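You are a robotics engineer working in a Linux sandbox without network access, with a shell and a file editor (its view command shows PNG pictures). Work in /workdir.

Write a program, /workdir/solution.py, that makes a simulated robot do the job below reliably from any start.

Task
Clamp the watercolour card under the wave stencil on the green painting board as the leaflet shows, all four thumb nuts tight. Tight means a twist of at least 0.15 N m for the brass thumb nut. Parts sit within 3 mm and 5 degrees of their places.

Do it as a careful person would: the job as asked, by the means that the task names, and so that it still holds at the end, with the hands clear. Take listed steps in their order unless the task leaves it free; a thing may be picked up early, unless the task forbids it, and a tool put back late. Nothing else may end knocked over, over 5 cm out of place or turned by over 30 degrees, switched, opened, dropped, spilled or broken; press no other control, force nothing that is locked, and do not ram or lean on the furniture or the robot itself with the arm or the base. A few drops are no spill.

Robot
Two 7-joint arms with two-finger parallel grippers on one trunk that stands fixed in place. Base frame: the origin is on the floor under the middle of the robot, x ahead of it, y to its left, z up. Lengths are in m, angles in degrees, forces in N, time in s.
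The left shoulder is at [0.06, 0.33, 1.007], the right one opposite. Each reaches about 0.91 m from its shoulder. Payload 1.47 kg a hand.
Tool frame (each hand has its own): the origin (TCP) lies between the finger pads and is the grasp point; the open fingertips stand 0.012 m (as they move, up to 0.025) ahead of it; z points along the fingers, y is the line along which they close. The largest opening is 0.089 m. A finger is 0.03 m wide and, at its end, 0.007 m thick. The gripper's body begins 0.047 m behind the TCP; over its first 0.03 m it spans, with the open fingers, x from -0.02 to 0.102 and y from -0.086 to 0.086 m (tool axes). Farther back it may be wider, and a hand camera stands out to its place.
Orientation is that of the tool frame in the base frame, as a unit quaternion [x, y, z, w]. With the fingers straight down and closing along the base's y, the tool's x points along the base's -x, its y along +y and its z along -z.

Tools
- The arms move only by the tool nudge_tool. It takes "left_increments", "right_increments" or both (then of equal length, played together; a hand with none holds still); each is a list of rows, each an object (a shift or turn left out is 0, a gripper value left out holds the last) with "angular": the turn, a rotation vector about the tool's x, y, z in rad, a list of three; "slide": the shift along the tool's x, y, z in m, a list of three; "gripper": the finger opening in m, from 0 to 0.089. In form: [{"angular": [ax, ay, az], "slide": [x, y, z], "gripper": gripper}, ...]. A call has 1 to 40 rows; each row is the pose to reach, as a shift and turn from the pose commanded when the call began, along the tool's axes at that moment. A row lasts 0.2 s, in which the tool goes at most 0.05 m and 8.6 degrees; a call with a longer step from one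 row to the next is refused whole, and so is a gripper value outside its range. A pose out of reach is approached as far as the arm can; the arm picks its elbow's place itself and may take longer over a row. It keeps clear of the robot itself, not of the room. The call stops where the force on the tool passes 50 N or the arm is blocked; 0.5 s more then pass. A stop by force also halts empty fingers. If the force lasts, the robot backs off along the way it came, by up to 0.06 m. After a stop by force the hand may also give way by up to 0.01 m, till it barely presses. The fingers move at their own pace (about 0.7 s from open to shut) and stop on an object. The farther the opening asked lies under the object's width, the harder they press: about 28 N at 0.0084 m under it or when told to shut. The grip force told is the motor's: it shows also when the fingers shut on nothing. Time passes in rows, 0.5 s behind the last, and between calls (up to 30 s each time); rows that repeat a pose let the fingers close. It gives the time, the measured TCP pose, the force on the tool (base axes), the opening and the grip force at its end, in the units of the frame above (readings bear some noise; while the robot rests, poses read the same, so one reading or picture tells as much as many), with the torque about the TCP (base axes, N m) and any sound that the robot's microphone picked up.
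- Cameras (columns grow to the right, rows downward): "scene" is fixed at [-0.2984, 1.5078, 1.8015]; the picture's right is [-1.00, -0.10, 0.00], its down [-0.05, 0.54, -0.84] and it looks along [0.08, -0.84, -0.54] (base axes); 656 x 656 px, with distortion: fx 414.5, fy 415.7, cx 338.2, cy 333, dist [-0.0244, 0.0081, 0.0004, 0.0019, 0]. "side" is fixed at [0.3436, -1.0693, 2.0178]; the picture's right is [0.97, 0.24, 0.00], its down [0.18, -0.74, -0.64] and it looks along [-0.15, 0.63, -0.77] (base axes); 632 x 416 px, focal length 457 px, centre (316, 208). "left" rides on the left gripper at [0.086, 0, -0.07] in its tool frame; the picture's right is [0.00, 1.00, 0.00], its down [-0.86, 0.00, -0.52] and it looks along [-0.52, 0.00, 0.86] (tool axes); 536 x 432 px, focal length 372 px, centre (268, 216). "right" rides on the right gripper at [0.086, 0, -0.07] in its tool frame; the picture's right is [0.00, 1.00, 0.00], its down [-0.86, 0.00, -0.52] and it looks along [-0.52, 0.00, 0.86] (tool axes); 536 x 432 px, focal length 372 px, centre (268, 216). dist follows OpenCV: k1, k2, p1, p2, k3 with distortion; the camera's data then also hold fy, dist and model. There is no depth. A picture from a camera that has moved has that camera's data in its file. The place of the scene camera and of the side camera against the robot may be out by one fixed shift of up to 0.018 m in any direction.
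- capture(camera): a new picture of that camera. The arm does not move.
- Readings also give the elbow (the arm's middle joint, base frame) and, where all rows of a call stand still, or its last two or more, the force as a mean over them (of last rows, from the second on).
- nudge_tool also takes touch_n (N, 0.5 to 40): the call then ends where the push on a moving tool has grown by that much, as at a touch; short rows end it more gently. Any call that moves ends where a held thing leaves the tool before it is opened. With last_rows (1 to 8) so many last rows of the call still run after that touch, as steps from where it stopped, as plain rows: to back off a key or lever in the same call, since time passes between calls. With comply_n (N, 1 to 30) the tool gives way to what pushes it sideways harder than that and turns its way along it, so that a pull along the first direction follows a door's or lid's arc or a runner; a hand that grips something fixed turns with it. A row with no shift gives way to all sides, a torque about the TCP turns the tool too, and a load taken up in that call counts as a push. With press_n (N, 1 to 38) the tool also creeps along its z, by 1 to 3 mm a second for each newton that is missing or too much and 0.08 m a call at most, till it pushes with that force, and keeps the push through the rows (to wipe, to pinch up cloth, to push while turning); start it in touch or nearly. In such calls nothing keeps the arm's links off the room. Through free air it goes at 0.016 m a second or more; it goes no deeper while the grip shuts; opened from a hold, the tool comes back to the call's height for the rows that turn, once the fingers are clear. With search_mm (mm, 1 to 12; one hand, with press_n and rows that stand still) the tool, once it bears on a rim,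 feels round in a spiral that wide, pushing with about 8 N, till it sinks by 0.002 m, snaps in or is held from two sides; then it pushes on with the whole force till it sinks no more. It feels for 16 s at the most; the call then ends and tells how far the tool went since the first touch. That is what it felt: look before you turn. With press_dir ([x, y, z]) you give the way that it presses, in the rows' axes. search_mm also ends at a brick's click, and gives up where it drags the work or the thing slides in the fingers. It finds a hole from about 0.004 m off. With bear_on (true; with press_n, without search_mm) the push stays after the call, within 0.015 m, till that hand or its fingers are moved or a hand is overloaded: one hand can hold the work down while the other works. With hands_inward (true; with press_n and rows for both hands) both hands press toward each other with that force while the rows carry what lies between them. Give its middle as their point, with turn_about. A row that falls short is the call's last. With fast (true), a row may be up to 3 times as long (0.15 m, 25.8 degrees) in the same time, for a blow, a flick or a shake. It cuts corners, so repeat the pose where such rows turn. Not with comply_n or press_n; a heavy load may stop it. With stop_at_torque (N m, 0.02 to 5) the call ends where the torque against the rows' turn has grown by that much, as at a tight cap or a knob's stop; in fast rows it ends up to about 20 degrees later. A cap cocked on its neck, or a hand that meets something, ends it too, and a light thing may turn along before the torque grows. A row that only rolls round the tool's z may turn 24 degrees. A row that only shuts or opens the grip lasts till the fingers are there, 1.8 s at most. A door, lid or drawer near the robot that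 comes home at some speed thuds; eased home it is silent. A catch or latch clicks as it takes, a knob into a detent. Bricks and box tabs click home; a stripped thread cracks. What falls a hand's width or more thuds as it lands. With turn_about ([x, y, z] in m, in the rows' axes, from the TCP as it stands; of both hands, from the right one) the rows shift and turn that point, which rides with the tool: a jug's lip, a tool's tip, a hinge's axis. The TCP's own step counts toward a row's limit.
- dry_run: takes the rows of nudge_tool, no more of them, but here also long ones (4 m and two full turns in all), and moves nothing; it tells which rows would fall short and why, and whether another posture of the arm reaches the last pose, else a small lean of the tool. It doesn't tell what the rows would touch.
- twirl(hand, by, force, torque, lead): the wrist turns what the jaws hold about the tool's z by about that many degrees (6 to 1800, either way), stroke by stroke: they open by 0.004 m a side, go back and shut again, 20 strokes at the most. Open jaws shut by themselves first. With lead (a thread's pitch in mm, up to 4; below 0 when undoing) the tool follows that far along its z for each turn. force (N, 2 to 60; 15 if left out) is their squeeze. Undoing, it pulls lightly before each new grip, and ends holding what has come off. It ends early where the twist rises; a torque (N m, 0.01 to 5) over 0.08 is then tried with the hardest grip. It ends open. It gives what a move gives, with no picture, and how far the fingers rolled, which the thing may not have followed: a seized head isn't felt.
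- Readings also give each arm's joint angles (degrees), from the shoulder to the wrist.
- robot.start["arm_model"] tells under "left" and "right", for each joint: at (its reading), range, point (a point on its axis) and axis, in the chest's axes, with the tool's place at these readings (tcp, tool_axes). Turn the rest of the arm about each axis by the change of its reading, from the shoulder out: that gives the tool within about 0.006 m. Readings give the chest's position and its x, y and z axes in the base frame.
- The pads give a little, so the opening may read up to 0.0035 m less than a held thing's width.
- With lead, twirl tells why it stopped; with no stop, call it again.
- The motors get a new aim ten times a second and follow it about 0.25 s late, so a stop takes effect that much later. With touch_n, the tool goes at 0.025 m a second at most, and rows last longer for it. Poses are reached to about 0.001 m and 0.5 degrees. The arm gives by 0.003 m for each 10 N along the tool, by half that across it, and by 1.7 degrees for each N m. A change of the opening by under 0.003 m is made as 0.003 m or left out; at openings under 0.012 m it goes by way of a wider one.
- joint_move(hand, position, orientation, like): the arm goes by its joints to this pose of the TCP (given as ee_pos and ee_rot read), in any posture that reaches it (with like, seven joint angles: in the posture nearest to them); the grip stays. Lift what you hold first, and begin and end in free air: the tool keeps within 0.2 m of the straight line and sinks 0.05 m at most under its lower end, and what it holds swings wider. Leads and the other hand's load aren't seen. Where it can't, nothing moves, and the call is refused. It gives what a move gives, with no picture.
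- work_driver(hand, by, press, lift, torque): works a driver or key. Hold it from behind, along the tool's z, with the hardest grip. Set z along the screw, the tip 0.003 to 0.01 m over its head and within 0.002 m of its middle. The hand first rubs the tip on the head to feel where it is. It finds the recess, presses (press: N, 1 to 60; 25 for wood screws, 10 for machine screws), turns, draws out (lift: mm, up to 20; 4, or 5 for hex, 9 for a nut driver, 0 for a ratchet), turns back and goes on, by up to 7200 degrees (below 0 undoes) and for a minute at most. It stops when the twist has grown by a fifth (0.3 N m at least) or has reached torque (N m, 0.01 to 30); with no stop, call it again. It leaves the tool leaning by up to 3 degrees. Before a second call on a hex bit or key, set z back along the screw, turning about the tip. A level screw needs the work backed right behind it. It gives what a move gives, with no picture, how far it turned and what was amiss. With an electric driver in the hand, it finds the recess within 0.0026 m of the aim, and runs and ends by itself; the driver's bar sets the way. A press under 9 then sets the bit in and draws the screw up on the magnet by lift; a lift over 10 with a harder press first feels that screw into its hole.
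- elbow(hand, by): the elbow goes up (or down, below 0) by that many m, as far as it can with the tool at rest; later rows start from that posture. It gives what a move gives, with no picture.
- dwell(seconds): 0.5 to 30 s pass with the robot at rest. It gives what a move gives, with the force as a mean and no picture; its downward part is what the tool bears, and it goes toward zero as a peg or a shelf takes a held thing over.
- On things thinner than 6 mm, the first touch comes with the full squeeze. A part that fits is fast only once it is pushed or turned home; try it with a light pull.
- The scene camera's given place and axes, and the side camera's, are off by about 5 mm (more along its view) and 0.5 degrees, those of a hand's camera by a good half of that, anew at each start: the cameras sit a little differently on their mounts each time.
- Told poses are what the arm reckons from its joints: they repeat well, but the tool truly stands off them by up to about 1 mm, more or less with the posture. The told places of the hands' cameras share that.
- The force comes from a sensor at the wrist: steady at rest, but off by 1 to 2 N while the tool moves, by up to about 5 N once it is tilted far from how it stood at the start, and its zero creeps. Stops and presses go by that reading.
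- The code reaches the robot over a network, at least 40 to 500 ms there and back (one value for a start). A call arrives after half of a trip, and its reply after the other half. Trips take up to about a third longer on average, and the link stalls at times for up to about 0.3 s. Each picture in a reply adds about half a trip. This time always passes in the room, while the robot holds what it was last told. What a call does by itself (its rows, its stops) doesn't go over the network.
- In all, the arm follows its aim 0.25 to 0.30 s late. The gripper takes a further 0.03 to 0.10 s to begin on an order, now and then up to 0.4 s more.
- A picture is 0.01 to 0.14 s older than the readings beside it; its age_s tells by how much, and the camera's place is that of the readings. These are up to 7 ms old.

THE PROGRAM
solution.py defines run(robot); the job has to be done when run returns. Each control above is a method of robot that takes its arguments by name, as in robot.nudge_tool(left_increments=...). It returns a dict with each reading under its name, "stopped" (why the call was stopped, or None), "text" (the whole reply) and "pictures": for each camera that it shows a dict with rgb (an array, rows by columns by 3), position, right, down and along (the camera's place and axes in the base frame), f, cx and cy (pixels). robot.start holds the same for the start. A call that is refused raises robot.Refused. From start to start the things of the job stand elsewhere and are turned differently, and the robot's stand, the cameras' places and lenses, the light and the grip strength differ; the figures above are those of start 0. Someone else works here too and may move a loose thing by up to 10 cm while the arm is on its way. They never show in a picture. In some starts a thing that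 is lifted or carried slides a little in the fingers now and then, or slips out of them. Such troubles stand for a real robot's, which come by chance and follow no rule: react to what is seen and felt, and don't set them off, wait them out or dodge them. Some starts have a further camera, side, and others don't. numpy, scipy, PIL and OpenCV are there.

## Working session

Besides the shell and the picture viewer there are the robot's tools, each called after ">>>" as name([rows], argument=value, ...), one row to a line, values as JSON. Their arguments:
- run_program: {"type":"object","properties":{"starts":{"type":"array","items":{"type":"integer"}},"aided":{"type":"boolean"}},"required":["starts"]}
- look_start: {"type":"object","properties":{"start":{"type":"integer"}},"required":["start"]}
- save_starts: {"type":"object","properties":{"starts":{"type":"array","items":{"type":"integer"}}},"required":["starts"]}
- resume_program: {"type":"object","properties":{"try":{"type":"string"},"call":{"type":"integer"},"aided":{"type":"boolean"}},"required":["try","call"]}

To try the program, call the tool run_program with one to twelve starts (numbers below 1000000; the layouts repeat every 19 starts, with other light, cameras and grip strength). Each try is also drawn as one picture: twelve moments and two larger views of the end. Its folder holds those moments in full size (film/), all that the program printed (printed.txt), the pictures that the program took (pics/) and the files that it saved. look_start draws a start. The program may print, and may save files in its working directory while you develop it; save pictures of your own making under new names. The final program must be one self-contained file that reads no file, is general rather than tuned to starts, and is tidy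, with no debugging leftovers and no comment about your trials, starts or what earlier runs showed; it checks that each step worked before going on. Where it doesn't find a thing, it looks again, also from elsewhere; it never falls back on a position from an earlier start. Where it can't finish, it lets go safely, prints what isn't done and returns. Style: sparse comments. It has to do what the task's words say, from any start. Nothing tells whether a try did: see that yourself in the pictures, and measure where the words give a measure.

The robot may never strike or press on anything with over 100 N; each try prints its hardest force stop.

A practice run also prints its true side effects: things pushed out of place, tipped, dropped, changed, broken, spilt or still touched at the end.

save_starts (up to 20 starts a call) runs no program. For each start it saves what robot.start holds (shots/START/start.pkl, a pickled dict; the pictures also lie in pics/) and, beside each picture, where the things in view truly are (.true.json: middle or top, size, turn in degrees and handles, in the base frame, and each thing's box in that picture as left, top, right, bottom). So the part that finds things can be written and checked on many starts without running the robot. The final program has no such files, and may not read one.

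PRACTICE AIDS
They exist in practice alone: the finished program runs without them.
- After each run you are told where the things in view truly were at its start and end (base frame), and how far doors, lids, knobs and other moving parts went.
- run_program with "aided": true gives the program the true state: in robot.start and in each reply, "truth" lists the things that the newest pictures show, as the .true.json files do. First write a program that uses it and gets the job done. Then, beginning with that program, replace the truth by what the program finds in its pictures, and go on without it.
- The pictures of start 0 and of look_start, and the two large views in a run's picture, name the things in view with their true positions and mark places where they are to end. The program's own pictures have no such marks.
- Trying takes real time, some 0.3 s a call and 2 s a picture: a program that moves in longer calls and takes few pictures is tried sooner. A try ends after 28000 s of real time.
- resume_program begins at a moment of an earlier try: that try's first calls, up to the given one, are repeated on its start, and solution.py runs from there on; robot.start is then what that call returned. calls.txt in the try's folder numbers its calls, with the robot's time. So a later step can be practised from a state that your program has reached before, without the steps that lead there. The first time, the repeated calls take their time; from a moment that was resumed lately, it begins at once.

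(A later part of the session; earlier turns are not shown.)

```bash
cd /workdir; cat src/scene.py src/plan.py
```

```text
TABLE = 0.74
WORK_AREA = ((0.33, -0.65), (1.0, 0.6))
LEAST_SCORE = {NUT: 0.33, BAR: 0.36, STENCIL: 0.4, CARD: 0.4}


def best(things):
    return max(things, key=lambda thing: thing.score, default=None)


def around(point, reach):
    return point[:2] - reach, point[:2] + reach


class Scene:
    """What stands where; fitted parts are kept in the board's frame."""

    def __init__(self):
        self.board = None
        self.fixtures, self.loose, self.fitted = {}, [], []

    def on_board(self, part):
        return part.moved(self.board.p, self.board.R)

    def things(self):
        board = [self.board, *map(self.on_board, self.fitted)] if self.board else []
        return [*self.fixtures.values(), *self.loose, *board]

    def clearance(self, points, skip=None):
        """The least distance to anything, for each set of points."""
        gap = points[..., 2] - TABLE
        for thing in self.things():
            if thing is not skip:
                gap = np.minimum(gap, thing.distance(points))
        return gap.min(-1)

    def support(self, points):
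        """The height of the flat top under each point."""
        height = np.full(len(points), TABLE)
        for base in self.things():
            if base.shape in (PLATE, REST, BOARD, STENCIL):
                for centre, half, rounded in base.shape.solids:
                    over = (np.abs(base.local(points) - centre)[:, :2] < half[:2]).all(1) & (not rounded)
                    height[over] = height[over].clip(base.p[2] + centre[2] + half[2])
        return height

    def lies_level(self, thing):
        """Whether the thing's middle is borne by the highest top under it."""
        core = thing.middle + 0.002 * np.array([X, -X, Y, -Y])
        return self.support(core).min() >= self.support(thing.outline).max() - 0.001

    def settle(self, guess, views):
        """The way of lying that fits the pictures best."""
        shape = guess.shape
        level = Thing(shape, at_height(guess.p, self.support(guess.p[None])[0]), guess.R)
        if shape is STENCIL:
            return refine(refine(level, views, (0.003, 0.003, 0.003, 0, 0, 2)), views,
                          (0.001, 0.001, 0.002, 1, 1, 0.5), (1.5, 1.0))
        level = refine(level, views, (0.003, 0.003, 0, 0, 0, 2 * (shape is not NUT)))
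        ways, blurs = [level], (1.5, 1.0)
        raised = Thing(shape, at_height(level.p, self.support(level.outline).min() + 0.005), level.R)
        if not self.lies_level(level):
            spread = (0.002, 0.002, 0.002, 10, 10, 0) if shape is NUT else (0.002, 0.002, 0.003, 3, 6, 1.5)
            ways = [refine(raised, views, spread, prior=0.005)]
        if shape is BAR and best(ways).score < 0.6:
            for roll in (-33, 33):
                rolled = raised.turned(turn(level.R[:, 1], roll))
                ways.append(refine(rolled, views, (0.003, 0.002, 0.002, 2, 6, 1.5), prior=0.004))
        if shape is NUT:
            others = [refine(level.turned(turn(X, 180)), views, (0.002, 0.002, 0, 0, 0, 0), blurs)]
            face = at_height(level.p, self.support(level.outline).min() + 0.016)
            for R in (turn(heading(a), 45) for a in range(0, 360, 45) if best(ways).score < 0.6):
                tipped = Thing(NUT, face - 0.014 * R[:, 2], R)
                others.append(refine(tipped, views, (0.002, 0.002, 0.0015, 9, 9, 0), blurs, 0.004))
            odd = [way for way in others if 30 < way.tilt < 62 or way.tilt > 170]
            ways += [way for way in odd if way.score > ways[0].score + 0.02 * self.lies_level(level)]
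        way = best(ways)
        if shape is BAR and 0.01 < way.tilt < 8 and self.lies_level(way):
            flat = Thing(BAR, at_height(way.p, self.support(way.p[None])[0]), turn(UP, way.yaw))
            flat = refine(flat, views, (0.001, 0.001, 0, 0, 0, 0.5), blurs)
            way = flat if flat.score > way.score - 0.04 else way
        return way

    def find(self, shape, views, area, count, heights=(0.004,)):
        """Up to count things of this shape that are not yet fitted, the clearest first."""
        leaflet, found = self.fixtures.get(LEAFLET), []
        for guess in [g for h in heights for g in proposals(shape, views, TABLE + h, area, 2 * count + 4)]:
            if not leaflet or leaflet.distance(guess.p) > 0:
                thing = self.settle(guess, views)
                if thing.score > LEAST_SCORE[shape] and colour_share(thing, views) > 0.3:
                    if shape is not NUT or passes_for_nut(thing, views):
                        found.append(thing)
        kept = [self.on_board(part) for part in self.fitted if part.shape is shape]
        taken = len(kept)
        for thing in sorted(found, key=lambda thing: -thing.score):
            if all(other.distance(thing.middle) > 0.006 for other in kept):
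                thing.views = seen_in(thing, views)
                kept.append(thing)
        return kept[taken:taken + count]

    def find_card(self, views, area):
        """Find the card wherever it lies, level or propped on something."""
        self.fixtures.pop(CARD, None)
        fits = []
        for guess in [g for height in (0.002, 0.025) for g in proposals(CARD, views, TABLE + height, area, 3)]:
            ways = [guess] + [guess.turned(turn(axis, 20)) for axis in circle(1, 6)]
            ways = [refine(way, views, (0.006, 0.006, 0.006, 6, 6, 3), (4.0, 2.5)) for way in ways]
            fits.append(refine(best(ways), views, (0.002, 0.002, 0.002, 2, 2, 1), (1.5, 1.0)))
        fit = best(fit for fit in fits if colour_share(fit, views) > 0.8 and self.clearance(fit.outline) > -0.005)
        if fit and fit.score > LEAST_SCORE[CARD]:
            self.fixtures[CARD] = fit
        return CARD in self.fixtures

    def find_board(self, views, calibrate=False):
        guesses = [refine(g, views, (0.003, 0.003, 0, 0, 0, 2)) for g in proposals(BOARD, views, TABLE, WORK_AREA, 4)]
        guesses.sort(key=lambda guess: -guess.score)
        fits = []
        for guess, quarter in product(([self.board] if self.board else []) + guesses, (0, 90)):
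            yaw = guess.yaw + quarter
            if self.board:
                yaw = self.board.yaw + wrap(yaw - self.board.yaw, 180)
            fits.append(fit_board(Thing(BOARD, guess.p, turn(UP, yaw)), views, (10, 5, 3, 2), calibrate))
            if fits[-1].score > 0.7:
                break
        found = bool(fits) and best(fits).score > 0.55
        if found:
            self.board = best(fits)
        return found

    def find_fixtures(self, views):
        for foot in proposals(LEAFLET_FOOT, views, TABLE, ((self.board.p[0], -0.6), (1.1, 0.6)), 1):
            if foot.score > 0.2:
                self.fixtures[LEAFLET] = Thing(LEAFLET, foot.p, foot.R @ turn(X, LEAFLET_SLOPE))
        spread = (0.002, 0.002, 0, 0, 0, 1.5)
        rests = []
        for guess in proposals(REST, views, TABLE, WORK_AREA, 3):
            guess = refine(guess, views, spread, (1.5,))
            for rest in (guess, guess.turned(turn(UP, 180))):
                card = Thing(STANDING_CARD, rest.world(SLOT), rest.R)
                card = refine(card, views, (0.003, 0.002, 0, 2, 0, 0.7), prior=0.01)
                bare = fraction(wood, rest.world(patch((-0.07, 0, 0.07), (0.06, 0.068), 0.008)), views)
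                rests.append((card.score * rest.score * bare, rest, card))
        self.fixtures.pop(STANDING_CARD, None)
        if rests:
            _, rest, card = max(rests, key=lambda entry: entry[0])
            if card.score > 0.28 and not self.fitted:
                self.fixtures.update({REST: rest, STANDING_CARD: card})
        plates = [refine(g, views, spread, (1.5,)) for g in proposals(PLATE, views, TABLE, WORK_AREA, 4)]
        plate = best(p for p in plates if REST not in self.fixtures or self.fixtures[REST].distance(p.p) > 0.05)
        if plate and plate.score > 0.45:
            self.fixtures[PLATE] = plate


HOVER = 0.06
STUD_REACH = 0.71
TURN_RADIUS = 0.12
SCOOP_OPENING = 0.036

# height and width of the gripped band, the fingertips' depth past it, turns about the part, shifts along the pads
GRIPS = {
    NUT: (0.0095, 0.025, 0.007, range(0, 360, 10), (0, 0.004, 0.008)),
    BAR: (0.005, 0.018, 0.0032, (90, 270), (0, 0.015, 0.03, 0.045)),
    STENCIL: (0.012, 0.016, 0.0075, range(0, 360, 15), (0,)),
}
# extra opening, room to spare beside the fingers, cost
MARGINS = ((0.018, 0.003, 0), (0.012, 0.002, 1), (0.008, 0.0005, 3))

Grasp = namedtuple("Grasp", "arm p R opening cost")


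def tool_for(held, goal):
    """The tool pose that brings a held thing to the goal."""
    R = goal.R @ held.R.T
    return goal.p - R @ held.p, R


def squared(held):
    """A held part as the pads square it up and centre it."""
    if held.shape is BAR:
        axis = held.R[:, np.abs(held.R[1]).argmax()]
        held = held.turned(swivel(axis, Y * np.sign(axis[1])))
    elif abs(held.R[1, 2]) < 0.5:
        held = held.turned(swivel(held.R[:, 2], unit(held.R[:, 2] * [1, 0, 1])))
        if held.shape is NUT:
            held = held.turned(swivel(held.R[:, 0], Y))
    return held.moved(-held.middle[1] * Y, np.eye(3))


def hand_at(p, R, points):
    return p[..., None, :] + points @ np.swapaxes(R, -1, -2)


def reaches(arm, p, R, *offsets):
    return all(arm.posture(p + offset, R) is not None for offset in (0, *offsets))


def stud_distance(arm, stud):
    return np.linalg.norm((stud - arm.shoulder)[..., :2], axis=-1)


def grip_poses(part, square):
    """Tool poses on a part with their costs; square ones hold a nut as it is screwed on."""
    height, _, depth, yaws, shifts = GRIPS[part.shape]
    frames = [(part.R, 0)]
    if part.shape is BAR and not square:
        level = swivel(part.R[:, 0], unit(at_height(part.R[:, 0], 0))) @ part.R
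        frames += [(level @ turn(Y, roll), 1 + abs(roll) / 4) for roll in (-8, 0, 8)]
    leans = np.arange(-30, 31, 10) if part.tilt < 25 or part.shape is not NUT else np.arange(-60, 61, 10)
    if part.shape is NUT and square:
        leans, shifts = [0], shifts[:2]
    steps = np.array([(side * shift, rise, 0.8 * i * i + 500 * rise) for i, shift in enumerate(shifts)
                      for side in {1, -1 if shift else 1} for rise in (0, 0.002, 0.004, 0.006)])
    places, turns, costs = [], [], []
    for frame, extra in frames:
        if frame[2, 2] < -0.5:
            frame = frame @ turn(Y, 180)
        for yaw, lean in product(yaws, leans):
            R = frame @ tool_down(yaw, lean)
            tilt = np.degrees(np.arccos(min(-R[2, 2], 1)))
            corner = 0 if part.shape is NUT else 0.015 * abs(np.tan(np.radians(lean)))
            along = frame @ heading(yaw) if part.shape is BAR else R[:, 0]
            tips = steps[:, :1] * along + (depth - corner - steps[:, 1:2] - fingertip(0.02)) * R[:, 2]
            if tilt < 42:
                places.append(part.world(height * UP) + tips)
                turns += [R] * len(steps)
                costs.append(steps[:, 2] + extra + (tilt / 15) ** 2 + abs(lean) / 20)
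    if not places:
        return np.zeros((0, 3)), np.zeros((0, 3, 3)), np.zeros(0)
    return np.concatenate(places), np.array(turns), np.concatenate(costs)


def seat_pose(scene, arm, held, seat, spare=0.0):
    """The tool pose that puts the held part on its seat with some reach to spare, or None."""
    goal = scene.on_board(seat)
    if held.shape is NUT:
        R = tool_down(bearing(goal.p - arm.shoulder) - 25)
        square = held.R[2, 2] < -np.cos(np.radians(9)) and stud_distance(arm, goal.p) < STUD_REACH + 0.006 - spare
        return (goal.p - R @ held.p, R) if square else None
    width = GRIPS[held.shape][1]
    hand = hand_points(width, width + 0.012)
    poses = [tool_for(held, way) for way in (goal, goal.turned(turn(UP, 180)))]
    for p, R in sorted(poses, key=lambda pose: angle(arm.R.T @ pose[1]) - 3000 * min(arm.slack(*pose), 0.06)):
        if R[2, 2] < -0.75 and arm.slack(p + 0.04 * UP, R) > 0.005 + 2 * spare and reaches(arm, p, R, 0.04 * UP):
            if scene.clearance(hand_at(p + 0.003 * UP, R, hand)) > 0.001 + spare / 4:
                return p, R
    return None


def plan_grasp(scene, arms, part, seat=None, avoid=()):
    """The cheapest grasp with room for the hand; given a seat, one that can also put the part there."""
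    places, turns, costs = grip_poses(part, seat is not None)
    width, options = GRIPS[part.shape][1], []
    for arm in arms:
        slack = np.minimum(arm.slack(places, turns), arm.slack(places - 0.028 * turns[..., 2], turns))
        extra = angle(arm.R.T @ turns) / 250 + (slack < 0.015) + 3 * np.linalg.norm(part.p - arm.shoulder)
        for R in avoid:
            extra += 4 * (angle(R.T @ turns) < 25)
        options += [(costs[i] + extra[i] + price, i, arm, width + gap, pad)
                    for i in np.flatnonzero(slack > 0.007) for gap, pad, price in MARGINS]
    if part.shape is NUT and seat is not None:
        options = [o for o in options if stud_distance(o[2], scene.on_board(seat).p) < STUD_REACH]
    hands = {width + gap: hand_points(width, width + gap, pad) for gap, pad, _ in MARGINS}
    options.sort(key=lambda option: option[0])
    for start in range(0, min(len(options), 9000), 150):
        batch = options[start:start + 150]
        points = np.array([hand_at(places[i], turns[i], hands[opening]) for _, i, _, opening, _ in batch])
        for (cost, i, arm, opening, _), gap in zip(batch, scene.clearance(points, part)):
            p, R = places[i], turns[i]
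            if gap > 0.0012 and (seat is None or seat_pose(scene, arm, squared(part.seen_from(p, R)), seat, 0.006)):
                if reaches(arm, p, R, -0.028 * R[:, 2]):
                    return Grasp(arm, p, R, opening, cost)
    return None


def choose_part(scene, arms, parts, seat):
    """The handiest part, and its seat unless it is better laid flat and taken anew first."""
    options = []
    for part, (goal, price) in product(parts, ((seat, 0), (None, 4))):
        plan = plan_grasp(scene, arms, part, goal)
        if plan:
            options.append((plan.cost + price + 30 * max(0, 0.5 - part.score), part, goal))
    return min(options, key=lambda option: option[0])[1:] if options else (None, None)


def free_spots(scene, shape):
    """Level places on the fitted stencil and on the parts' plate that have room for a part."""
    bases = [(scene.on_board(part), 0.04, 0.05) for part in scene.fitted if part.shape is STENCIL]
    bases += [(scene.fixtures[PLATE], 0.055, 0.055)] if PLATE in scene.fixtures else []
    for base, dx, dy in bases:
        for x, y, yaw in product((-dx, 0, dx), (-dy, 0, dy), (0, 90) if shape is BAR else (0,)):
            spot = Thing(shape, base.world([x, y, base.shape.size[2]]), turn(UP, base.yaw + yaw))
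            top = spot.outline[spot.outline[:, 2] > spot.p[2] + 0.009]
            if np.ptp(scene.support(top)) < 0.001 and scene.clearance(top) > 0.006:
                yield spot


def plan_set_down(scene, arm, spot):
    """The tool pose that lays the held part most nearly flat on the spot: (cost, p, R) or None."""
    held, options = arm.held, []
    hand = hand_points(arm.width, arm.width + 0.012, 0.002)
    yaws = range(0, 360, 30) if held.shape is NUT else (0, 180)
    for yaw, share in product(yaws, (0, 0.3, 0.6)):
        R = tool_for(held, spot.turned(turn(UP, yaw)))[1]
        R = swivel(R[:, 2], -UP, share) @ R
        part, fingers = held.moved(np.zeros(3), R), hand @ R.T
        bottom = part.outline[:, 2].min()
        drop = max(0, bottom - fingers[:, 2].min() + 0.001)
        p = at_height(spot.p - part.middle, spot.p[2] - bottom + drop)
        if R[2, 2] < -0.7 and arm.slack(p + 0.04 * UP, R) > 0.008:
            options.append((part.tilt / 10 + 500 * drop + angle(arm.R.T @ R) / 250, p, R))
    for cost, p, R in sorted(options, key=lambda option: option[0]):
        if scene.clearance(hand_at(p + 0.001 * UP, R, hand)) > 0.0015 and reaches(arm, p, R, 0.04 * UP):
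            return cost, p, R
    return None


def plan_drag(scene, arms):
    """The shortest shift of the board that lets a hand turn above every stud."""
    board, leaflet = scene.board, scene.fixtures.get(LEAFLET)
    shifts = plan_grid((-0.15, -0.1), (0.0201, 0.1001), 0, 0.005).reshape(-1, 3).round(4)
    studs = board.world(STUDS) + shifts[:, None]
    spare = np.where(shifts.any(1), 0.008, 0)
    fine = np.min([stud_distance(arm, studs) for arm in arms], 0).max(1) < STUD_REACH - 0.002 - spare
    if leaflet:
        rim = circle(TURN_RADIUS, 18) + 0.105 * UP
        fine &= leaflet.distance(studs[:, :, None] + rim).min((1, 2)) > 0.004 + spare
    outline = np.concatenate([board.outline - z * UP for z in (0.006, 0.014)])
    cost = np.linalg.norm(shifts, axis=1)
    for thing in [*scene.fixtures.values(), *scene.loose]:
        gaps = np.min([thing.distance(outline + share * shifts[:, None]).min(1) for share in (0.5, 1)], 0)
        cost += (gaps < min(0.006, thing.distance(outline).min() - 0.001)) * (0.1 - 10 * gaps.clip(None, 0))
    return shifts[fine][cost[fine].argmin()] if fine.any() else None


def slanted(way, normal, slope, flip):
    """Fingers pointing that way along a plane and down into it, with the pads one above the other."""
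    x = flip * np.cross(normal, way)
    z = turn(np.cross(normal, way), slope) @ way
    return np.column_stack([x, np.cross(z, x), z])


def plan_card_lay(scene, arm, held):
    """The tool pose that stands the held card's far edge in the recess, leaning over it, or None."""
    axis, options = np.abs(held.R[2, :2]).argmax(), []
    half, ahead = CARD.size[axis] / 2, held.R[:, axis] * np.sign(held.R[2, axis])
    for side, flip, slope in product((-1, 1), (-1, 1), (35, 42, 50)):
        way = side * scene.board.R[:, axis]
        R = slanted(way, UP, slope, flip) @ swivel(ahead, UP)
        p = scene.board.world(0.016 * UP) + (half - 0.002) * way - R @ (held.middle + half * ahead)
        q = arm.posture(p, R)
        if q is not None and reaches(arm, p, R, 0.05 * UP) and arm.slack(p + 0.05 * UP, R) > 0.008:
            gap = scene.clearance(hand_at(p, R, hand_points(0.002, 0.07)))
            if gap > 0.001:
                awkward = np.abs(q - arm.q).max() / 100 + max(0, 12 - abs(q[5])) / 3
                options.append((slope / 3 + awkward - 300 * min(gap, 0.006), p, R))
    return min(options, key=lambda option: option[0])[1:] if options else None


def scoop_poses(card):
    """Ways to slip one finger under an edge of the card: cost, tool pose, and the card as it will be held."""
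    normal = card.R[:, 2]
    for axis, side, flip, shift, skew in product((0, 1), (-1, 1), (-1, 1), np.linspace(-0.42, 0.42, 7), (0, -35, 35)):
        inward = side * card.R[:, axis]
        way = turn(normal, skew) @ inward
        edge = card.middle - CARD.size[axis] / 2 * inward + shift * CARD.size[1 - axis] * card.R[:, 1 - axis]
        squared_up = card.seen_from(edge, slanted(way, normal, 0, flip))
        for slope, depth in product(range(15, 56, 10), (0.024, 0.018, 0.013) + (0.009,) * (not skew)):
            if depth * np.tan(np.radians(slope)) < SCOOP_OPENING - 0.009:
                R = slanted(way, normal, slope, flip)
                bite = np.array([-0.015 * flip * np.sign(skew), 0, fingertip(SCOOP_OPENING) - depth])
                p = edge - R @ bite + flip * (SCOOP_OPENING / 2 - 0.0035) * R[:, 1]
                cost = slope / 15 - 200 * depth + 4 * abs(shift) + axis + abs(skew) / 12
                yield cost, p, R, squared_up.moved(bite - 0.001 * UP, np.eye(3))


def plan_scoop(scene, arms, card):
    """The cheapest scoop after which the card can be laid: the grasp and the held card, or None."""
    hand, options = hand_points(SCOOP_OPENING, SCOOP_OPENING), []
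    for (cost, p, R, held), arm in product(scoop_poses(card), arms):
        if arm.slack(p, R) > 0.006:
            gap = scene.clearance(hand_at(p - np.outer((0, 0.015, 0.04), R[:, 2]), R, hand), card).min()
            if gap > 0.001:
                cost += 3 * stud_distance(arm, p) - 600 * min(gap, 0.005)
                options.append((Grasp(arm, p, R, SCOOP_OPENING, cost), held))
    for grasp, held in sorted(options, key=lambda option: option[0].cost):
        arm, p, R = grasp[:3]
        if reaches(arm, p, R, -0.04 * R[:, 2]) and plan_card_lay(scene, arm, held):
            return grasp, held
    return None
```

```bash
cd /workdir; sed -n 1,330p src/job.py
```

```text
SURVEY = {"right": ((0.56, -0.42), (0.72, -0.36), (0.72, -0.12), (0.56, -0.18), (0.58, 0.02)),
          "left": ((0.58, 0.4), (0.7, 0.24), (0.56, 0.22), (0.62, 0.04))}
SEATS = ([Thing(STENCIL, 0.018 * UP, np.eye(3))]
         + [Thing(BAR, (x, 0, 0.02), np.eye(3)) for x in (-0.068, 0.068)]
         + [Thing(NUT, stud + 0.03 * UP, np.eye(3)) for stud in STUDS])
CARD_SEAT = Thing(CARD, 0.016 * UP, np.eye(3))
NAMES = {STENCIL: "the stencil", BAR: "a clamp bar", NUT: "a thumb nut"}
HELD_SPREADS = {NUT: (0.0006, 0.0015, 0.001, 4, 0, 0), BAR: (0.0005, 0.002, 0.0015, 2.5, 0, 0.3),
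                STENCIL: (0.0015, 0.0015, 0.001, 1, 1, 1.5)}
CARD_GRIP = 0.088
PITCH = 1.0
TIGHT = 0.22


class Lost(Exception):
    """A thing is not where it was thought to be."""


class Unfinished(Exception):
    pass


class Job:
    def __init__(self, robot):
        self.robot, self.scene = robot, Scene()
        self.arms = [Arm(robot, "right"), Arm(robot, "left")]
        self.surveys = 0
        self.card_laid = False

    # Moving

    def travel(self, arm, p, R):
        """Swing to a pose, rising as far as the way requires."""
        points = hand_points(arm.width, arm.width)[::2]
        if arm.held:
            points = np.vstack([points, arm.held.outline])
        ends = [self.scene.clearance(hand_at(*pose, points)) for pose in ((arm.p, arm.R), (p, R))]
        arm.raise_elbow()
        routes = []
        for rise in (0, 0.03, 0.06, 0.1, 0.15, 0.22):
            level = max(min(arm.p[2], p[2]) + rise, 0 if self.scene.board else 1.03)
            start = arm.drawn_in(at_height(arm.p, level), arm.R) if level > arm.p[2] else arm.p
            end = arm.drawn_in(at_height(p, level), R) if level > p[2] else p
            q = arm.posture(end, R)
            if q is not None:
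                gap = self.scene.clearance(hand_at(*arm.path(start, q), points)).min()
                routes.append((gap, start, end, q))
                if gap > min(0.025, min(ends) - 0.003):
                    break
        if not routes:
            raise Lost
        _, start, end, q = max(routes, key=lambda route: route[0])
        if start is not arm.p:
            arm.slide(start, hold=0)
            self.check_hold(arm)
        arm.follow(q)
        self.check_hold(arm)
        if np.linalg.norm(arm.p - end) > 0.02 or angle(arm.R.T @ R) > 6:
            arm.swing(end, R, q)
            self.check_hold(arm)
        arm.slide(p, R)
        self.check_hold(arm)
        if np.linalg.norm(arm.p - p) > 0.01:
            raise Lost

    def go(self, arm, p, R):
        if np.linalg.norm(p - arm.p) < 0.03 and angle(arm.R.T @ R) < 15:
            arm.slide(p, R)
            self.check_hold(arm)
        else:
            self.travel(arm, p, R)

    def park(self, arm):
        place = np.array([0.4, 0.5 * arm.side, 1.08])
        if np.linalg.norm(arm.p - place) > 0.03:
            self.travel(arm, place, arm.R if arm.held and reaches(arm, place, arm.R) else tool_down(180))

    def make_way(self, arm):
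        for other in self.arms:
            if other is not arm:
                self.park(other)

    def nearest_arm(self, point):
        """The arm that best reaches a point, with the other one out of its way."""
        arm = min(self.arms, key=lambda arm: stud_distance(arm, point))
        self.make_way(arm)
        return arm

    def check_hold(self, arm):
        if arm.held and arm.width < 0.4 * arm.held.shape.size.min():
            arm.held = None
            raise Lost

    def let_go(self, arm, opening, back=0.05):
        arm.grip(opening)
        arm.held = None
        arm.slide(arm.drawn_in(arm.p - back * arm.R[:, 2], arm.R), step=0.025)

    # Looking

    def look(self, arm):
        picture = self.robot.capture(camera=arm.hand)["pictures"][arm.hand]
        view = View(arm, picture, arm.p, arm.R, arm.width)
        if arm.held and arm.held.shape in GRIPS:
            self.refit_held(arm, view)
            view.hide(arm.held.moved(arm.p, arm.R).outline)
        return view

    def refit_held(self, arm, view):
        """Follow a part that slides or pivots between the pads."""
        spread = HELD_SPREADS[arm.held.shape]
        fit = refine(arm.held.moved(arm.p, arm.R), [view], spread, prior=0.003)
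        if fit.score < 0.52:
            held, pads, down = squared(arm.held), 0.02 * UP, -arm.R[2] * [1, 0, 1]
            for pivot, slide in product((-24, -16, -8, 0, 8, 16, 24), (0, 0.004, 0.008, 0.012)):
                R = turn(Y, pivot)
                way = held.moved(pads - R @ pads + slide * down, R).moved(arm.p, arm.R)
                way = refine(way, [view], spread, prior=0.003)
                way.score -= 0.04
                fit = best([fit, way])
        if fit.score > 0.36:
            arm.held = fit.seen_from(arm.p, arm.R)

    def view_from(self, arm, point, turned, distance, lean=0):
        """Look at a point; turned is the camera's heading, counted from straight outward."""
        R = tool_down(bearing(point - arm.shoulder) + turned, lean)
        p = point - R @ ([0.086, 0, -0.07] + distance * unit([-0.4, 0, 1]))
        self.travel(arm, arm.drawn_in(p, R), R)
        return self.look(arm)

    def sweep(self, arm):
        self.make_way(arm)
        if not arm.held:
            arm.grip(0.089)
        shift = np.array([0, 0.04, -0.04])[self.surveys % 3]
        views = []
        for x, y in SURVEY[arm.hand]:
            R = tool_down(180, -31)
            self.travel(arm, arm.drawn_in(np.array([x - abs(shift) / 2, y + shift, 1.06]), R), R)
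            views.append(self.look(arm))
        if arm.grey is None:
            arm.grey = table_grey(views)
        return views

    def calibrate(self):
        """Fit each hand camera's mount to the board's frame line."""
        for _ in range(3):
            self.scene.board, sweeps = None, {arm: self.sweep(arm) for arm in self.arms}
            self.surveys += 1
            if self.scene.find_board(sweeps[self.arms[0]], True) or self.scene.find_board(sweeps[self.arms[1]], True):
                board = self.scene.board
                for arm, views in sweeps.items():
                    arm.mount = fit_board(board, views, (10, 5, 3, 2), True).mount
                self.scene.find_fixtures(sum(sweeps.values(), []))
                for arm, views in sweeps.items():
                    self.make_way(arm)
                    close = [self.view_from(arm, board.middle, *how)
                             for how in ((180, 0.24, -15), (80, 0.21), (-80, 0.22))]
                    fit = fit_board(board, views + close, (12, 6, 3, 2, 2), True)
                    if fit.score < 0.7:
                        break
                    arm.mount, self.scene.board = fit.mount, fit
                else:
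                    return self.take_stock(sum(sweeps.values(), []))
        raise Unfinished("the painting board was not found")

    def survey(self):
        free = [arm for arm in self.arms if not arm.held or arm.held.shape in (BAR, NUT)]
        views = sum((self.sweep(arm) for arm in free), [])
        self.surveys += 1
        self.scene.find_board(views)
        self.take_stock(views, (0.004, 0.02))

    def take_stock(self, views, heights=(0.004,)):
        scene = self.scene
        scene.find_fixtures(views)
        in_use = scene.fitted + [arm.held for arm in self.arms if arm.held]
        if not (self.card_laid or in_use or STANDING_CARD in scene.fixtures):
            if scene.find_card(views, WORK_AREA):
                return
        scene.loose = []
        for shape in (STENCIL, BAR, NUT):
            count = sum(seat.shape is shape for seat in SEATS) - sum(part.shape is shape for part in in_use)
            if count:
                scene.loose += scene.find(shape, views, WORK_AREA, count, (0.016,) if shape is STENCIL else heights)

    def refit_board(self, *views):
        board = fit_board(self.scene.board, views, (12, 6, 3, 2))
        if board.score < 0.35:
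            raise Lost
        self.scene.board = board

    def refit_part(self, part, view):
        scene = self.scene
        reach = 0.025 + part.shape.size.max() * 0.6
        height = part.p[2] - TABLE
        found = scene.find(part.shape, part.views + [view], around(part.middle, reach), 2, (height,))
        fit = min(found, key=lambda thing: np.linalg.norm(thing.middle - part.middle), default=None)
        if fit and np.linalg.norm(fit.middle - part.middle) < 0.025:
            if fit.tilt < 1:
                fit = refine(fit, [view], (0.0007, 0.0007, 0, 0, 0, 0.3), (1.0,), 0.005)
            if rating(fit, [view]) > LEAST_SCORE[part.shape]:
                part.p, part.R, part.score, part.views = fit.p, fit.R, fit.score, part.views + [view]
                return
        raise Lost

    # Taking and putting down

    def grasp(self, part, seat=None):
        """Close a hand on the part; None if no grasp will do."""
        arms, avoid, looks = self.arms, [], 0
        while len(avoid) < 4:
            plan = plan_grasp(self.scene, arms, part, seat, avoid)
            if plan is None:
                return None
            arm, p, R = plan[:3]
            hover = arm.drawn_in(p - HOVER * R[:, 2], R)
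            arrived = looks and np.linalg.norm(arm.p - hover) < 0.012 and angle(arm.R.T @ R) < 12
            self.make_way(arm)
            if not arrived:
                self.go(arm, hover, R)
                if looks < 3:
                    arm.grip(0.07)
                    self.refit_part(part, self.look(arm))
                    looks += 1
                    continue
            arm.slide(p - 0.028 * R[:, 2], R, grip=plan.opening, step=0.012, hold=2)
            arm.slide(p, R, step=0.002, touch_n=4)
            if np.linalg.norm(arm.p - p) < 0.004:
                if arm.reply["stopped"]:
                    arm.slide(arm.p - 0.002 * R[:, 2])
                arm.grip(0)
                if self.note_hold(arm, part):
                    return arm
            self.let_go(arm, plan.opening, HOVER)
            part.views, looks = [], 0
            avoid.append(R)
        raise Lost

    def note_hold(self, arm, part):
        held, width = part.seen_from(arm.p, arm.R), GRIPS[part.shape][1]
        if not 0.009 < arm.width < width + 0.002:
            return False
        if arm.width < 0.8 * width:
            held = held.turned(swivel(held.R[:, 2], Y * np.sign(held.R[1, 2])))
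        arm.held = squared(held)
        return True

    def pick_up(self, part, seat=None):
        arm = self.grasp(part, seat)
        if arm:
            self.scene.loose.remove(part)
            arm.slide(arm.drawn_in(arm.p + 0.05 * UP, arm.R), step=0.015)
            self.check_hold(arm)
            self.look(arm)
        return arm

    def set_down(self, arm, seat=None):
        """Lay the held part flat where it can be taken anew for its seat."""
        options = []
        for spot in free_spots(self.scene, arm.held.shape):
            pose = plan_set_down(self.scene, arm, spot)
            if pose:
                again = plan_grasp(self.scene, self.arms, spot, seat) if seat else None
                options.append((pose[0] + (again.cost if again else 20), *pose[1:], spot))
        if not options:
            raise Unfinished("there is no room to lay a part down")
        _, p, R, spot = min(options, key=lambda option: option[0])
        self.travel(arm, p + 0.04 * UP, R)
        arm.slide(p + 0.008 * UP, R, step=0.012)
        arm.slide(p - 0.001 * UP, R, step=0.001, touch_n=3)
        self.let_go(arm, arm.width + 0.012)
        spot.score = 0.5
        self.scene.loose.append(spot)
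        return spot

    # The card

    def card_grip(self, arm, card, leans):
        foot = card.world(0.012 * UP) - 0.012 * UP
        outward = card.R[:, 1] * np.sign(card.R[:, 1] @ (foot - arm.shoulder))
        for lean, flip in product(leans, (90, -90)):
            tip = turn(np.cross(outward, UP), lean)
            R = tip @ tool_down(bearing(outward) + flip)
            p = foot + CARD_GRIP * tip[:, 2] if lean < 5 else card.world(0.116 * UP)
            if arm.slack(p + 0.025 * UP, R) > 0.006 and reaches(arm, p, R, 0.025 * UP):
                return p, R
        return None

    def take_card(self):
        scene = self.scene
        for _ in range(3):
            card = scene.fixtures.get(STANDING_CARD)
            if card is None:
                raise Lost
            arm = self.nearest_arm(card.p)
            pose = self.card_grip(arm, card, (0, 1.5, 3, 10, 15, 20))
            if pose is None:
                raise Unfinished("the card is out of reach")
            p, R = pose
            self.travel(arm, arm.drawn_in(at_height(p, TABLE + 0.178), R), R)
            fit = refine(card, [self.look(arm)], (0.0005, 0.002, 0, 1, 0, 0.7), prior=0.01)
            if fit.score < 0.3:
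                raise Lost
            p, R = self.card_grip(arm, fit, (0, 1.5, 3, 10, 15, 20)) or pose
            arm.slide(p - (TABLE + 0.152 - p[2]) * R[:, 2], R, grip=0.04, step=0.012, hold=2)
            if arm.slide(p, R, step=0.002, touch_n=4):
                self.let_go(arm, 0.04)
                raise Lost
            if R[2, 2] > -0.995:
                self.draw_rest_nearer(arm, fit)
                continue
            arm.grip(0)
            if arm.width < 0.001:
                self.let_go(arm, 0.04)
                raise Lost
            middle = fit.seen_from(arm.p, arm.R).middle * [1, 0, 1]
            arm.held = Thing(CARD, middle - 0.001 * Y, np.column_stack([UP, X, Y]))
            del scene.fixtures[STANDING_CARD]
            arm.slide(arm.p - 0.025 * arm.R[:, 2], step=0.005, hold=0)
            arm.slide(arm.drawn_in(arm.p + 0.045 * UP, arm.R), step=0.02)
            self.check_hold(arm)
            return arm
        raise Lost

    def draw_rest_nearer(self, arm, card):
        """With the fingers loosely round the card, draw its rest into reach."""
        need = min(stud_distance(arm, card.p) - 0.71, 0.035)
```

```bash
cd /workdir; sed -n 331,600p src/job.py; cat src/dev.py src/exp6.py
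```

```text
        way = unit(at_height(-arm.R[:, 2], 0))
        arm.grip(0.014)
        arm.slide(arm.p + (need + 0.016) * way, step=0.002, touch_n=12)
        self.let_go(arm, 0.04)
        self.survey()

    def lay_card(self, arm):
        self.make_way(arm)
        for rise in (0.05, 0.035):
            pose = plan_card_lay(self.scene, arm, arm.held)
            if pose is None:
                raise Unfinished("the card cannot be laid on the board")
            p, R = pose
            self.go(arm, p + rise * UP, R)
            if rise > 0.04:
                self.refit_board(self.look(arm))
        arm.slide(p, R, step=0.002, touch_n=3)
        self.check_hold(arm)
        arm.rows([{"gripper": width} for width in (0.02, 0.04, 0.06, 0.07)])
        arm.held = None
        arm.slide(arm.p - 0.055 * arm.R[:, 2], step=0.01, hold=0)
        arm.slide(arm.drawn_in(arm.p + 0.06 * UP, arm.R))
        self.scene.fixtures[CARD] = self.scene.on_board(CARD_SEAT)

    def see_card(self):
        """Look closely at the card where it was laid or last seen."""
        scene = self.scene
        card = scene.fixtures[CARD]
        arm = self.nearest_arm(card.p)
        arm.grip(0.089)
        views = [self.view_from(arm, card.middle, turned, 0.25) for turned in (-80, 80)]
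        if scene.board.distance(card.middle) < 0.01:
            self.refit_board(*views)
        card = scene.fixtures[CARD] = refine(card, views, (0.002, 0.002, 0.0005, 0.5, 0.5, 1.5))
        if card.score < 0.6 and not scene.find_card(views, around(card.p, 0.2)):
            raise Lost
        return scene.fixtures[CARD]

    def scoop_card(self, card):
        """Take up a card that lies propped on something; None if no edge of it can be had."""
        plan = plan_scoop(self.scene, self.arms, card)
        if plan is None:
            return None
        (arm, p, R, opening, _), held = plan
        self.make_way(arm)
        arm.grip(opening)
        self.travel(arm, p - 0.04 * R[:, 2], R)
        fit = refine(card, [self.look(arm)], (0.001, 0.001, 0.001, 0.3, 0.3, 0.3), prior=0.01)
        if fit.score < 0.3:
            raise Lost
        arm.slide(p + fit.middle - card.middle, R, step=0.002, touch_n=3)
        arm.rows([{"gripper": width} for width in (0.028, 0.02, 0.012, 0, 0)])
        arm.held = held
        del self.scene.fixtures[CARD]
        arm.slide(arm.drawn_in(arm.p + 0.08 * UP, arm.R), step=0.006, hold=3)
        self.check_hold(arm)
        return arm

    def centre_card(self, card):
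        """Drag the card into the recess under the fingertips."""
        board, arm = self.scene.board, self.nearest_arm(card.p)
        p = card.middle + (fingertip(0) + 0.001) * UP
        R = tool_down(bearing(p - arm.shoulder) - 120)
        arm.grip(0)
        self.travel(arm, p + 0.03 * UP, R)
        arm.slide(p + 0.008 * UP, R)
        arm.slide(p - 0.004 * UP, R, step=0.001, touch_n=2)
        shift, spin = arm.R.T @ at_height(board.p - card.middle, 0), np.radians(wrap(card.yaw - board.yaw, 180)) * UP
        shares = np.r_[np.zeros(4), np.linspace(0, 1, 24), 1, 1]
        arm.rows([{"slide": (t * shift).tolist(), "angular": (t * spin).tolist()} for t in shares], press_n=3)
        self.let_go(arm, 0, 0.04)
        self.scene.fixtures[CARD] = self.scene.on_board(CARD_SEAT)

    def fit_card(self):
        scene = self.scene
        arm = next((arm for arm in self.arms if arm.held), None)
        if arm is None and CARD not in scene.fixtures:
            arm = self.take_card()
        for _ in range(6):
            if arm:
                self.lay_card(arm)
            card = self.see_card()
            shift = np.linalg.norm(card.middle - scene.on_board(CARD_SEAT).middle)
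            spin = max(abs(wrap(card.yaw - scene.board.yaw, 180)), card.tilt)
            if shift < 0.002 and spin < 1.5:
                del scene.fixtures[CARD]
                self.card_laid = True
                return
            arm = None if shift < 0.04 and card.tilt < 4 and spin < 25 else self.scoop_card(card)
            if arm is None:
                if scene.support(card.middle[None])[0] < scene.board.p[2] + 0.017 or shift > 0.14:
                    raise Unfinished("the card lies where it cannot be taken up")
                self.centre_card(card)
        raise Lost

    # The stencil, the bars and the nuts

    def line_up(self, arm, seat):
        """Bring the held part just above the studs and return the tool pose at its seat, or None."""
        self.make_way(arm)
        rise = (STUD_TOP - seat.p[2]) * UP
        pose = seat_pose(self.scene, arm, arm.held, seat)
        if pose:
            self.go(arm, pose[0] + rise + 0.018 * UP, pose[1])
            view = self.look(arm)
            if seat.shape is not STENCIL:
                self.refit_board(view)
            pose = seat_pose(self.scene, arm, arm.held, seat)
        if pose:
            self.go(arm, pose[0] + rise + 0.004 * UP, pose[1])
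            arm.slide(pose[0] + rise + 0.003 * UP, pose[1])
            self.check_hold(arm)
        return pose

    def press_down(self, arm, rows, force, **options):
        arm.rows(rows, press_n=force, press_dir=(arm.R.T @ -UP).tolist(), **options)
        self.check_hold(arm)

    def lower_over_studs(self, arm, seat, p, R, attempt):
        arm.slide(p - 0.002 * UP, R, step=0.001, touch_n=3)
        self.check_hold(arm)
        on_top = p[2] + STUD_TOP - seat.p[2] - 0.004
        if arm.p[2] > on_top:
            self.press_down(arm, [{}] * 5, 5, search_mm=3)
        if p[2] + 0.0015 < arm.p[2] < on_top:
            self.press_down(arm, [{}] * 8, 6)
        if arm.p[2] > p[2] + 0.004:
            return False
        self.let_go(arm, arm.width + 0.012, 0.07)
        return True

    def start_thread(self, arm, seat, p, R, attempt):
        arm.slide(p + 0.002 * UP, R, step=0.001, touch_n=3)
        if attempt:
            self.press_down(arm, [{}] * 5, 5, search_mm=3)
        stroke = [{"angular": [0, 0, a]} for a in np.radians(np.arange(1, 38) * 8.0)]
        self.press_down(arm, stroke, 3, turn_about=(arm.held.p * [1, 1, 0]).tolist())
        place = arm.p
        caught = arm.slide(place + 0.005 * UP, step=0.001, touch_n=3)
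        self.check_hold(arm)
        if caught:
            arm.slide(place)
            arm.grip(0.035)
            nut, arm.held = arm.held.moved(arm.p, arm.R), None
            arm.slide(at_height(nut.p, self.scene.board.p[2] + STUD_TOP + 0.028))
        return bool(caught)

    def tighten(self, arm, seat):
        lowest = self.scene.on_board(seat).p[2] + 0.0285
        for _ in range(5):
            if arm.p[2] < lowest:
                arm.slide(at_height(arm.p, lowest))
            lead = min(PITCH, 200 * (arm.p[2] - lowest) + 0.05)
            stopped = arm.read(self.robot.twirl(hand=arm.hand, by=1800, lead=lead, torque=TIGHT))
            if stopped and "torque asked" in stopped:
                break
        else:
            raise Unfinished("a thumb nut does not tighten")
        self.let_go(arm, 0.04, 0.07)

    def check_seated(self, seat):
        """Look whether the part sits on its seat; if not, it counts as loose again."""
        scene = self.scene
        arm = min(self.arms, key=lambda arm: np.linalg.norm(arm.p - scene.board.p))
        self.make_way(arm)
        arm.grip(0.089)
        for turned in (-80, 80, 180):
            view = self.view_from(arm, (scene.board.middle + scene.on_board(seat).middle) / 2, turned, 0.25)
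            self.refit_board(view)
            goal = scene.on_board(seat)
            fit = refine(goal, [view], (0.001, 0.001, 0.001, 0, 0, 0.5), prior=0.003)
            if fit.score > 0.4 and colour_share(fit, [view]) > 0.4 and np.linalg.norm(fit.p - goal.p) < 0.003:
                return fit
        scene.fitted.remove(seat)
        raise Lost

    def fit_part(self, seat):
        scene = self.scene
        arm = next((arm for arm in self.arms if arm.held), None)
        part, attempt = None, 0
        for _ in range(5):
            if seat in scene.fitted:
                return self.check_seated(seat)
            if arm is None:
                parts = [part] if part else [thing for thing in scene.loose if thing.shape is seat.shape]
                part, goal = choose_part(scene, self.arms, parts, seat)
                arm = part and (self.pick_up(part, goal) or self.pick_up(part))
                if arm is None:
                    raise Lost
            pose = self.line_up(arm, seat)
            if pose is None:
                if seat.shape is STENCIL:
                    raise Unfinished("the stencil cannot be brought over the board")
                arm, part = None, self.set_down(arm, seat)
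            elif (self.start_thread if seat.shape is NUT else self.lower_over_studs)(arm, seat, *pose, attempt):
                if seat.shape is NUT:
                    self.tighten(arm, seat)
                scene.fitted.append(seat)
            else:
                arm.slide(arm.drawn_in(arm.p + 0.03 * UP, arm.R), step=0.008)
                attempt += 1
                if seat.shape is STENCIL and attempt > 1:
                    break
        raise Lost

    def bring_board_into_reach(self):
        """Draw the board by the stencil's knob."""
        scene = self.scene
        for _ in range(3):
            shift = plan_drag(scene, self.arms)
            if shift is None or not shift.any():
                return
            stencil = scene.on_board(scene.fitted.pop(0))
            scene.loose.append(stencil)
            try:
                arm = self.grasp(stencil)
            finally:
                scene.loose.remove(stencil)
                scene.fitted.insert(0, SEATS[0])
            if arm is None:
                return
            start, arm.held = arm.p, None
            arm.slide(arm.p + shift, step=0.005, touch_n=20)
            scene.board.p += at_height(arm.p - start, 0)
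            self.let_go(arm, 0.034)
            self.refit_board(self.view_from(arm, scene.board.middle, -80, 0.28))

    def step(self, action, *arguments):
        """Try a step, taking stock anew whenever something has gone astray."""
        for attempt in range(5):
            try:
                if attempt:
                    self.survey()
                return action(*arguments)
            except (Lost, self.robot.Refused):
                pass
        raise Unfinished("a part could not be found or fitted")

    def work(self):
        self.calibrate()
        if not self.card_laid:
            self.step(self.fit_card)
        for seat in SEATS:
            if seat not in self.scene.fitted:
                if seat.shape is not STENCIL:
                    self.step(self.bring_board_into_reach)
                self.step(self.fit_part, seat)

    def finish(self):
        for arm in self.arms:
            if arm.held:
                arm.slide(at_height(arm.p, TABLE + 0.02), step=0.01, touch_n=3)
                self.let_go(arm, arm.width + 0.012)
            self.park(arm)


def run(robot):
    job = Job(robot)
    try:
        job.work()
    except (Unfinished, Lost, robot.Refused) as trouble:
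        left = [] if job.card_laid else ["the card"]
        left += [NAMES[seat.shape] for seat in SEATS if seat not in job.scene.fitted]
        print(f"Stopped: {trouble}. Not fitted: {', '.join(left)}.")
    job.finish()


import builtins as _b, time as _t, pickle as _pk, traceback as _tb, functools as _ft
_log=open('log.txt','w')
def log(*a): _b.print(*a,file=_log,flush=True)
np.set_printoptions(suppress=True,linewidth=220,precision=4)
_SN={id(v):k for k,v in list(globals().items()) if isinstance(v,Shape)}
def _r(x):
    if isinstance(x,Thing): return f"<{_SN[id(x.shape)]} {(x.p*1e3).round(1)} y{x.yaw:.1f} t{x.tilt:.1f} s{x.score:.2f}>"
    if isinstance(x,Arm): return x.hand
    if isinstance(x,Grasp): return f"G({x.arm.hand} {(x.p*1e3).round(1)} {_r(x.R)} o{x.opening:.3f} c{x.cost:.1f})"
    if isinstance(x,np.ndarray): return f"R(y{bearing(-x[:,0]):.0f} t{np.degrees(np.arccos(min(1,-x[2,2]))):.0f})" if x.ndim==2 else str((x*1e3).round(1))
    if isinstance(x,(tuple,list)): return '('+' '.join(map(_r,x))+')'
    if isinstance(x,(View,Scene,Job)): return ''
    if isinstance(x,float): return f'{x:.4g}'
    return str(x)[:60]
_now=[0]; _depth=[0]; _calls=[0]; _shots=[]; _T={}
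def _wrap(owner,name,after=None):
    f=getattr(owner,name) if owner else globals()[name]
    @_ft.wraps(f)
    def g(*a,**k):
        if owner is Job and not after: log(f"{_now[0]:.0f}#{_calls[0]}"+' '*_depth[0],'>',name,_r(a[1:]))
        _depth[0]+=1
        try: r=f(*a,**k)
        except Exception as e:
            log(f"{_now[0]:.0f}#{_calls[0]}"+' '*_depth[0],'!',name,type(e).__name__,str(e)[:200],'line',_tb.extract_tb(e.__traceback__)[-1].lineno); raise
        finally: _depth[0]-=1
        if after:
            s=after(r,*a,**k)
            if s is not None: log(f"{_now[0]:.0f}#{_calls[0]}"+' '*_depth[0],'=',name,s)
        return r
    setattr(owner,name,g) if owner else globals().__setitem__(name,g)
def _st(s): return f"{s.hand} {(s.p*1e3).round(1)} {_r(s.R)} F{s.force.round(1)} w{s.width*1e3:.1f} J3 {s.q[2]:.0f} J7 {s.q[6]:.0f} {(s.reply['stopped'] or '')[:70]} {s.reply.get('sound','') or ''}"
for n in 'calibrate survey scoop_card centre_card take_card draw_rest_nearer lay_card fit_part pick_up set_down lower_over_studs start_thread tighten finish'.split():
    if hasattr(Job,n): _wrap(Job,n)
_wrap(Job,'take_stock',lambda r,s,*a:'\n      '.join(map(_r,s.scene.things())))
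_wrap(Job,'refit_board',lambda r,s,*a:_r(s.scene.board))
_wrap(Job,'refit_part',lambda r,s,p,v:_r(p)+f' {rating(p,[v]):.2f}')
_wrap(Job,'refit_held',lambda r,s,a,v:_r(a.held)+' pitch %.1f'%np.degrees(np.arcsin(a.held.R[0,2])))
_wrap(Job,'note_hold',lambda r,s,a,p:f"{r} {_r(a.held)} w{a.width*1e3:.1f}")
_wrap(Job,'see_card',lambda r,*a:_r(r))
_wrap(Job,'check_seated',lambda r,*a:_r(r))
_wrap(Job,'line_up',lambda r,s,a,seat:_r(r)+' '+_st(a))
_wrap(None,'plan_scoop',lambda r,*a:_r(r))
_wrap(None,'plan_drag',lambda r,*a:_r(r) if r is None or r.any() else None)
_wrap(Arm,'rows',lambda r,s,rows,**k:f"{list(k)} {_st(s)}" if k or r or s.reply.get('sound') else None)
_wrap(Arm,'swing',lambda r,s,*a:_st(s))
_wrap(Arm,'follow',lambda r,s,q:_st(s)+str((s.q-q).round()) if r or abs(s.q[2])>55 else None)
_look=Job.look
def _keep(s,arm):
    held=arm.held; v=_look(s,arm); _shots.append(dict(call=_calls[0],hand=arm.hand,p=arm.p,R=arm.R,width=arm.width,mount=arm.mount,grey=arm.grey,
        held=held and (_SN[id(held.shape)],held.p,held.R),pic=s.robot.pic)); return v
Job.look=_keep
class _Robot:
    def __init__(s,r): s.r=r; s.start=r.start; s.Refused=r.Refused
    def __getattr__(s,n):
        f=getattr(s.r,n)
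        def g(**k):
            _calls[0]+=1
            if n=='twirl' and _QUICK: return dict(s.last,stopped='torque asked')
            try: r=f(**k)
            except s.Refused as e: log('REFUSED',n,str(e)[:300]); raise
            if n=='capture': s.pic=r['pictures'][k['camera']]
            else: s.last=r
            _now[0]=r.get('time_s',_now[0])
            if n=='twirl': log('   twirl',k,{q:r.get(q) for q in('fingers rolled','strokes','stopped','sound')},r[k['hand']+'_ee_pos'],r[k['hand']+'_moment'])
            for t in r.get('truth',[]):
                if 'card' in t['name'] and _EXP and n!='capture': log('      card',_calls[0],_now[0],t['centre'],t['yaw'],t.get('tilt'),'tcp',r['left_ee_pos'],r['left_gripper_width'],r['left_finger_force'],'dist %.1f'%(1e3*np.linalg.norm(np.subtract(t['centre'],r['left_ee_pos']))))
                if 'tilt' not in t: continue
                key=(t['name'],tuple(t['centre']),t['tilt'])
                if key not in _T:
                    _T[key]=1
                    if _now[0]>150: log('      truth',t['name'][:14],t['centre'],t['yaw'],t['tilt'])
            return r
        return g
_states={}; _STATE=None; _EXP=None
def _pt(t): return t and (_SN[id(t.shape)],t.p,t.R,t.score)
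def _ut(t): return t and Thing(globals()[t[0]],*t[1:])
def _save(j):
    sc=j.scene; st=j.robot.r.start
    _states[_calls[0]]=dict(model=j.model,board=_pt(sc.board),fix=[_pt(t) for t in sc.fixtures.values()],loose=[_pt(t) for t in sc.loose],fitted=[SEATS.index(t) for t in sc.fitted],
        arms=[(a.mount,a.grey,_pt(a.held)) for a in j.arms],card=j.card_laid,surveys=j.surveys)
_init=Job.__init__
def _init2(j,robot):
    if _STATE: robot.start=dict(robot.dwell(seconds=0.5),**_STATE['model'])
    j.model={k:robot.start[k] for k in('arm_model','chest position')}
    _init(j,robot)
    if _STATE:
        S=_STATE; sc=j.scene; sc.board=_ut(S['board']); sc.fixtures={t.shape:t for t in map(_ut,S['fix'])}; sc.loose=list(map(_ut,S['loose'])); sc.fitted=[SEATS[i] for i in S['fitted']]
        for a,(m,g,h) in zip(j.arms,S['arms']): a.mount,a.grey,a.held=m,g,_ut(h)
        j.card_laid,j.surveys=S['card'],S['surveys']; j.calibrate=lambda:None
    if _EXP: j.work=lambda:_EXP(j)
Job.__init__=_init2
def _saving(name):
    f=getattr(Job,name)
    def g(j,*a,**k): _save(j); return f(j,*a,**k)
    g.__name__=name; setattr(Job,name,g)
for n in('fit_card','lay_card','see_card','fit_part','line_up','survey'): _saving(n)
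_run=run
def run(robot):
    t=_t.process_time()
    try: _run(_Robot(robot))
    except Exception: log(_tb.format_exc()); _b.print('CRASH',_tb.format_exc()[-120:])
    log('end',_now[0],'cpu',_t.process_time()-t); _pk.dump(_shots,open('shots.pkl','wb')); _pk.dump(_states,open('states.pkl','wb'))

def _EXP(j):
    j.calibrate()
    rng=np.random.default_rng(int(abs(j.scene.board.p[0])*1e7)%10000)
    j.step(j.fit_card)
    line_up=j.line_up; todo=[0]
    def dropping(arm,seat):
        if not todo[0] or not seat_pose(j.scene,arm,arm.held,seat): return line_up(arm,seat)
        todo[0]=0; u=rng.uniform(0,1); j.make_way(arm); follow=arm.follow
        def part(q):
            rows=[{"slide":(arm.R.T@(a-arm.p)).tolist(),"angular":Rotation.from_matrix(arm.R.T@b).as_rotvec().tolist()} for a,b in zip(*[x[1:] for x in arm.path(arm.p,q,25)])]
            k=max(1,int(u*24)); rows=rows[:k+2]; rows[k-1]['gripper']=arm.width+0.005
            arm.rows(rows); raise Unfinished
        arm.follow=part
        try: line_up(arm,seat)
        except Unfinished: pass
        finally: arm.follow=follow
        r=j.robot.dwell(seconds=1.5); log('DROPPED',_r(seat),'u %.2f'%u,_st(arm),'call',_calls[0]); arm.held=None
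        raise Lost
    j.line_up=dropping
    for seat in SEATS:
        todo[0]=rng.uniform()<(0.7 if seat.shape is NUT else 0.5)
        if seat.shape is not STENCIL: j.step(j.bring_board_into_reach)
        j.step(j.fit_part,seat)
    for seat in SEATS[3:]:
        g=j.scene.on_board(seat); arm=j.nearest_arm(g.p); R=tool_down(bearing(g.p-arm.shoulder)-25)
        arm.grip(0.04); j.travel(arm,g.p+0.07*UP,R); arm.slide(g.p+0.034*UP,R,step=0.004,touch_n=4)
        log('RETEST'); arm.read(j.robot.twirl(hand=arm.hand,by=360,torque=0.16)); j.let_go(arm,0.04,0.05)
```

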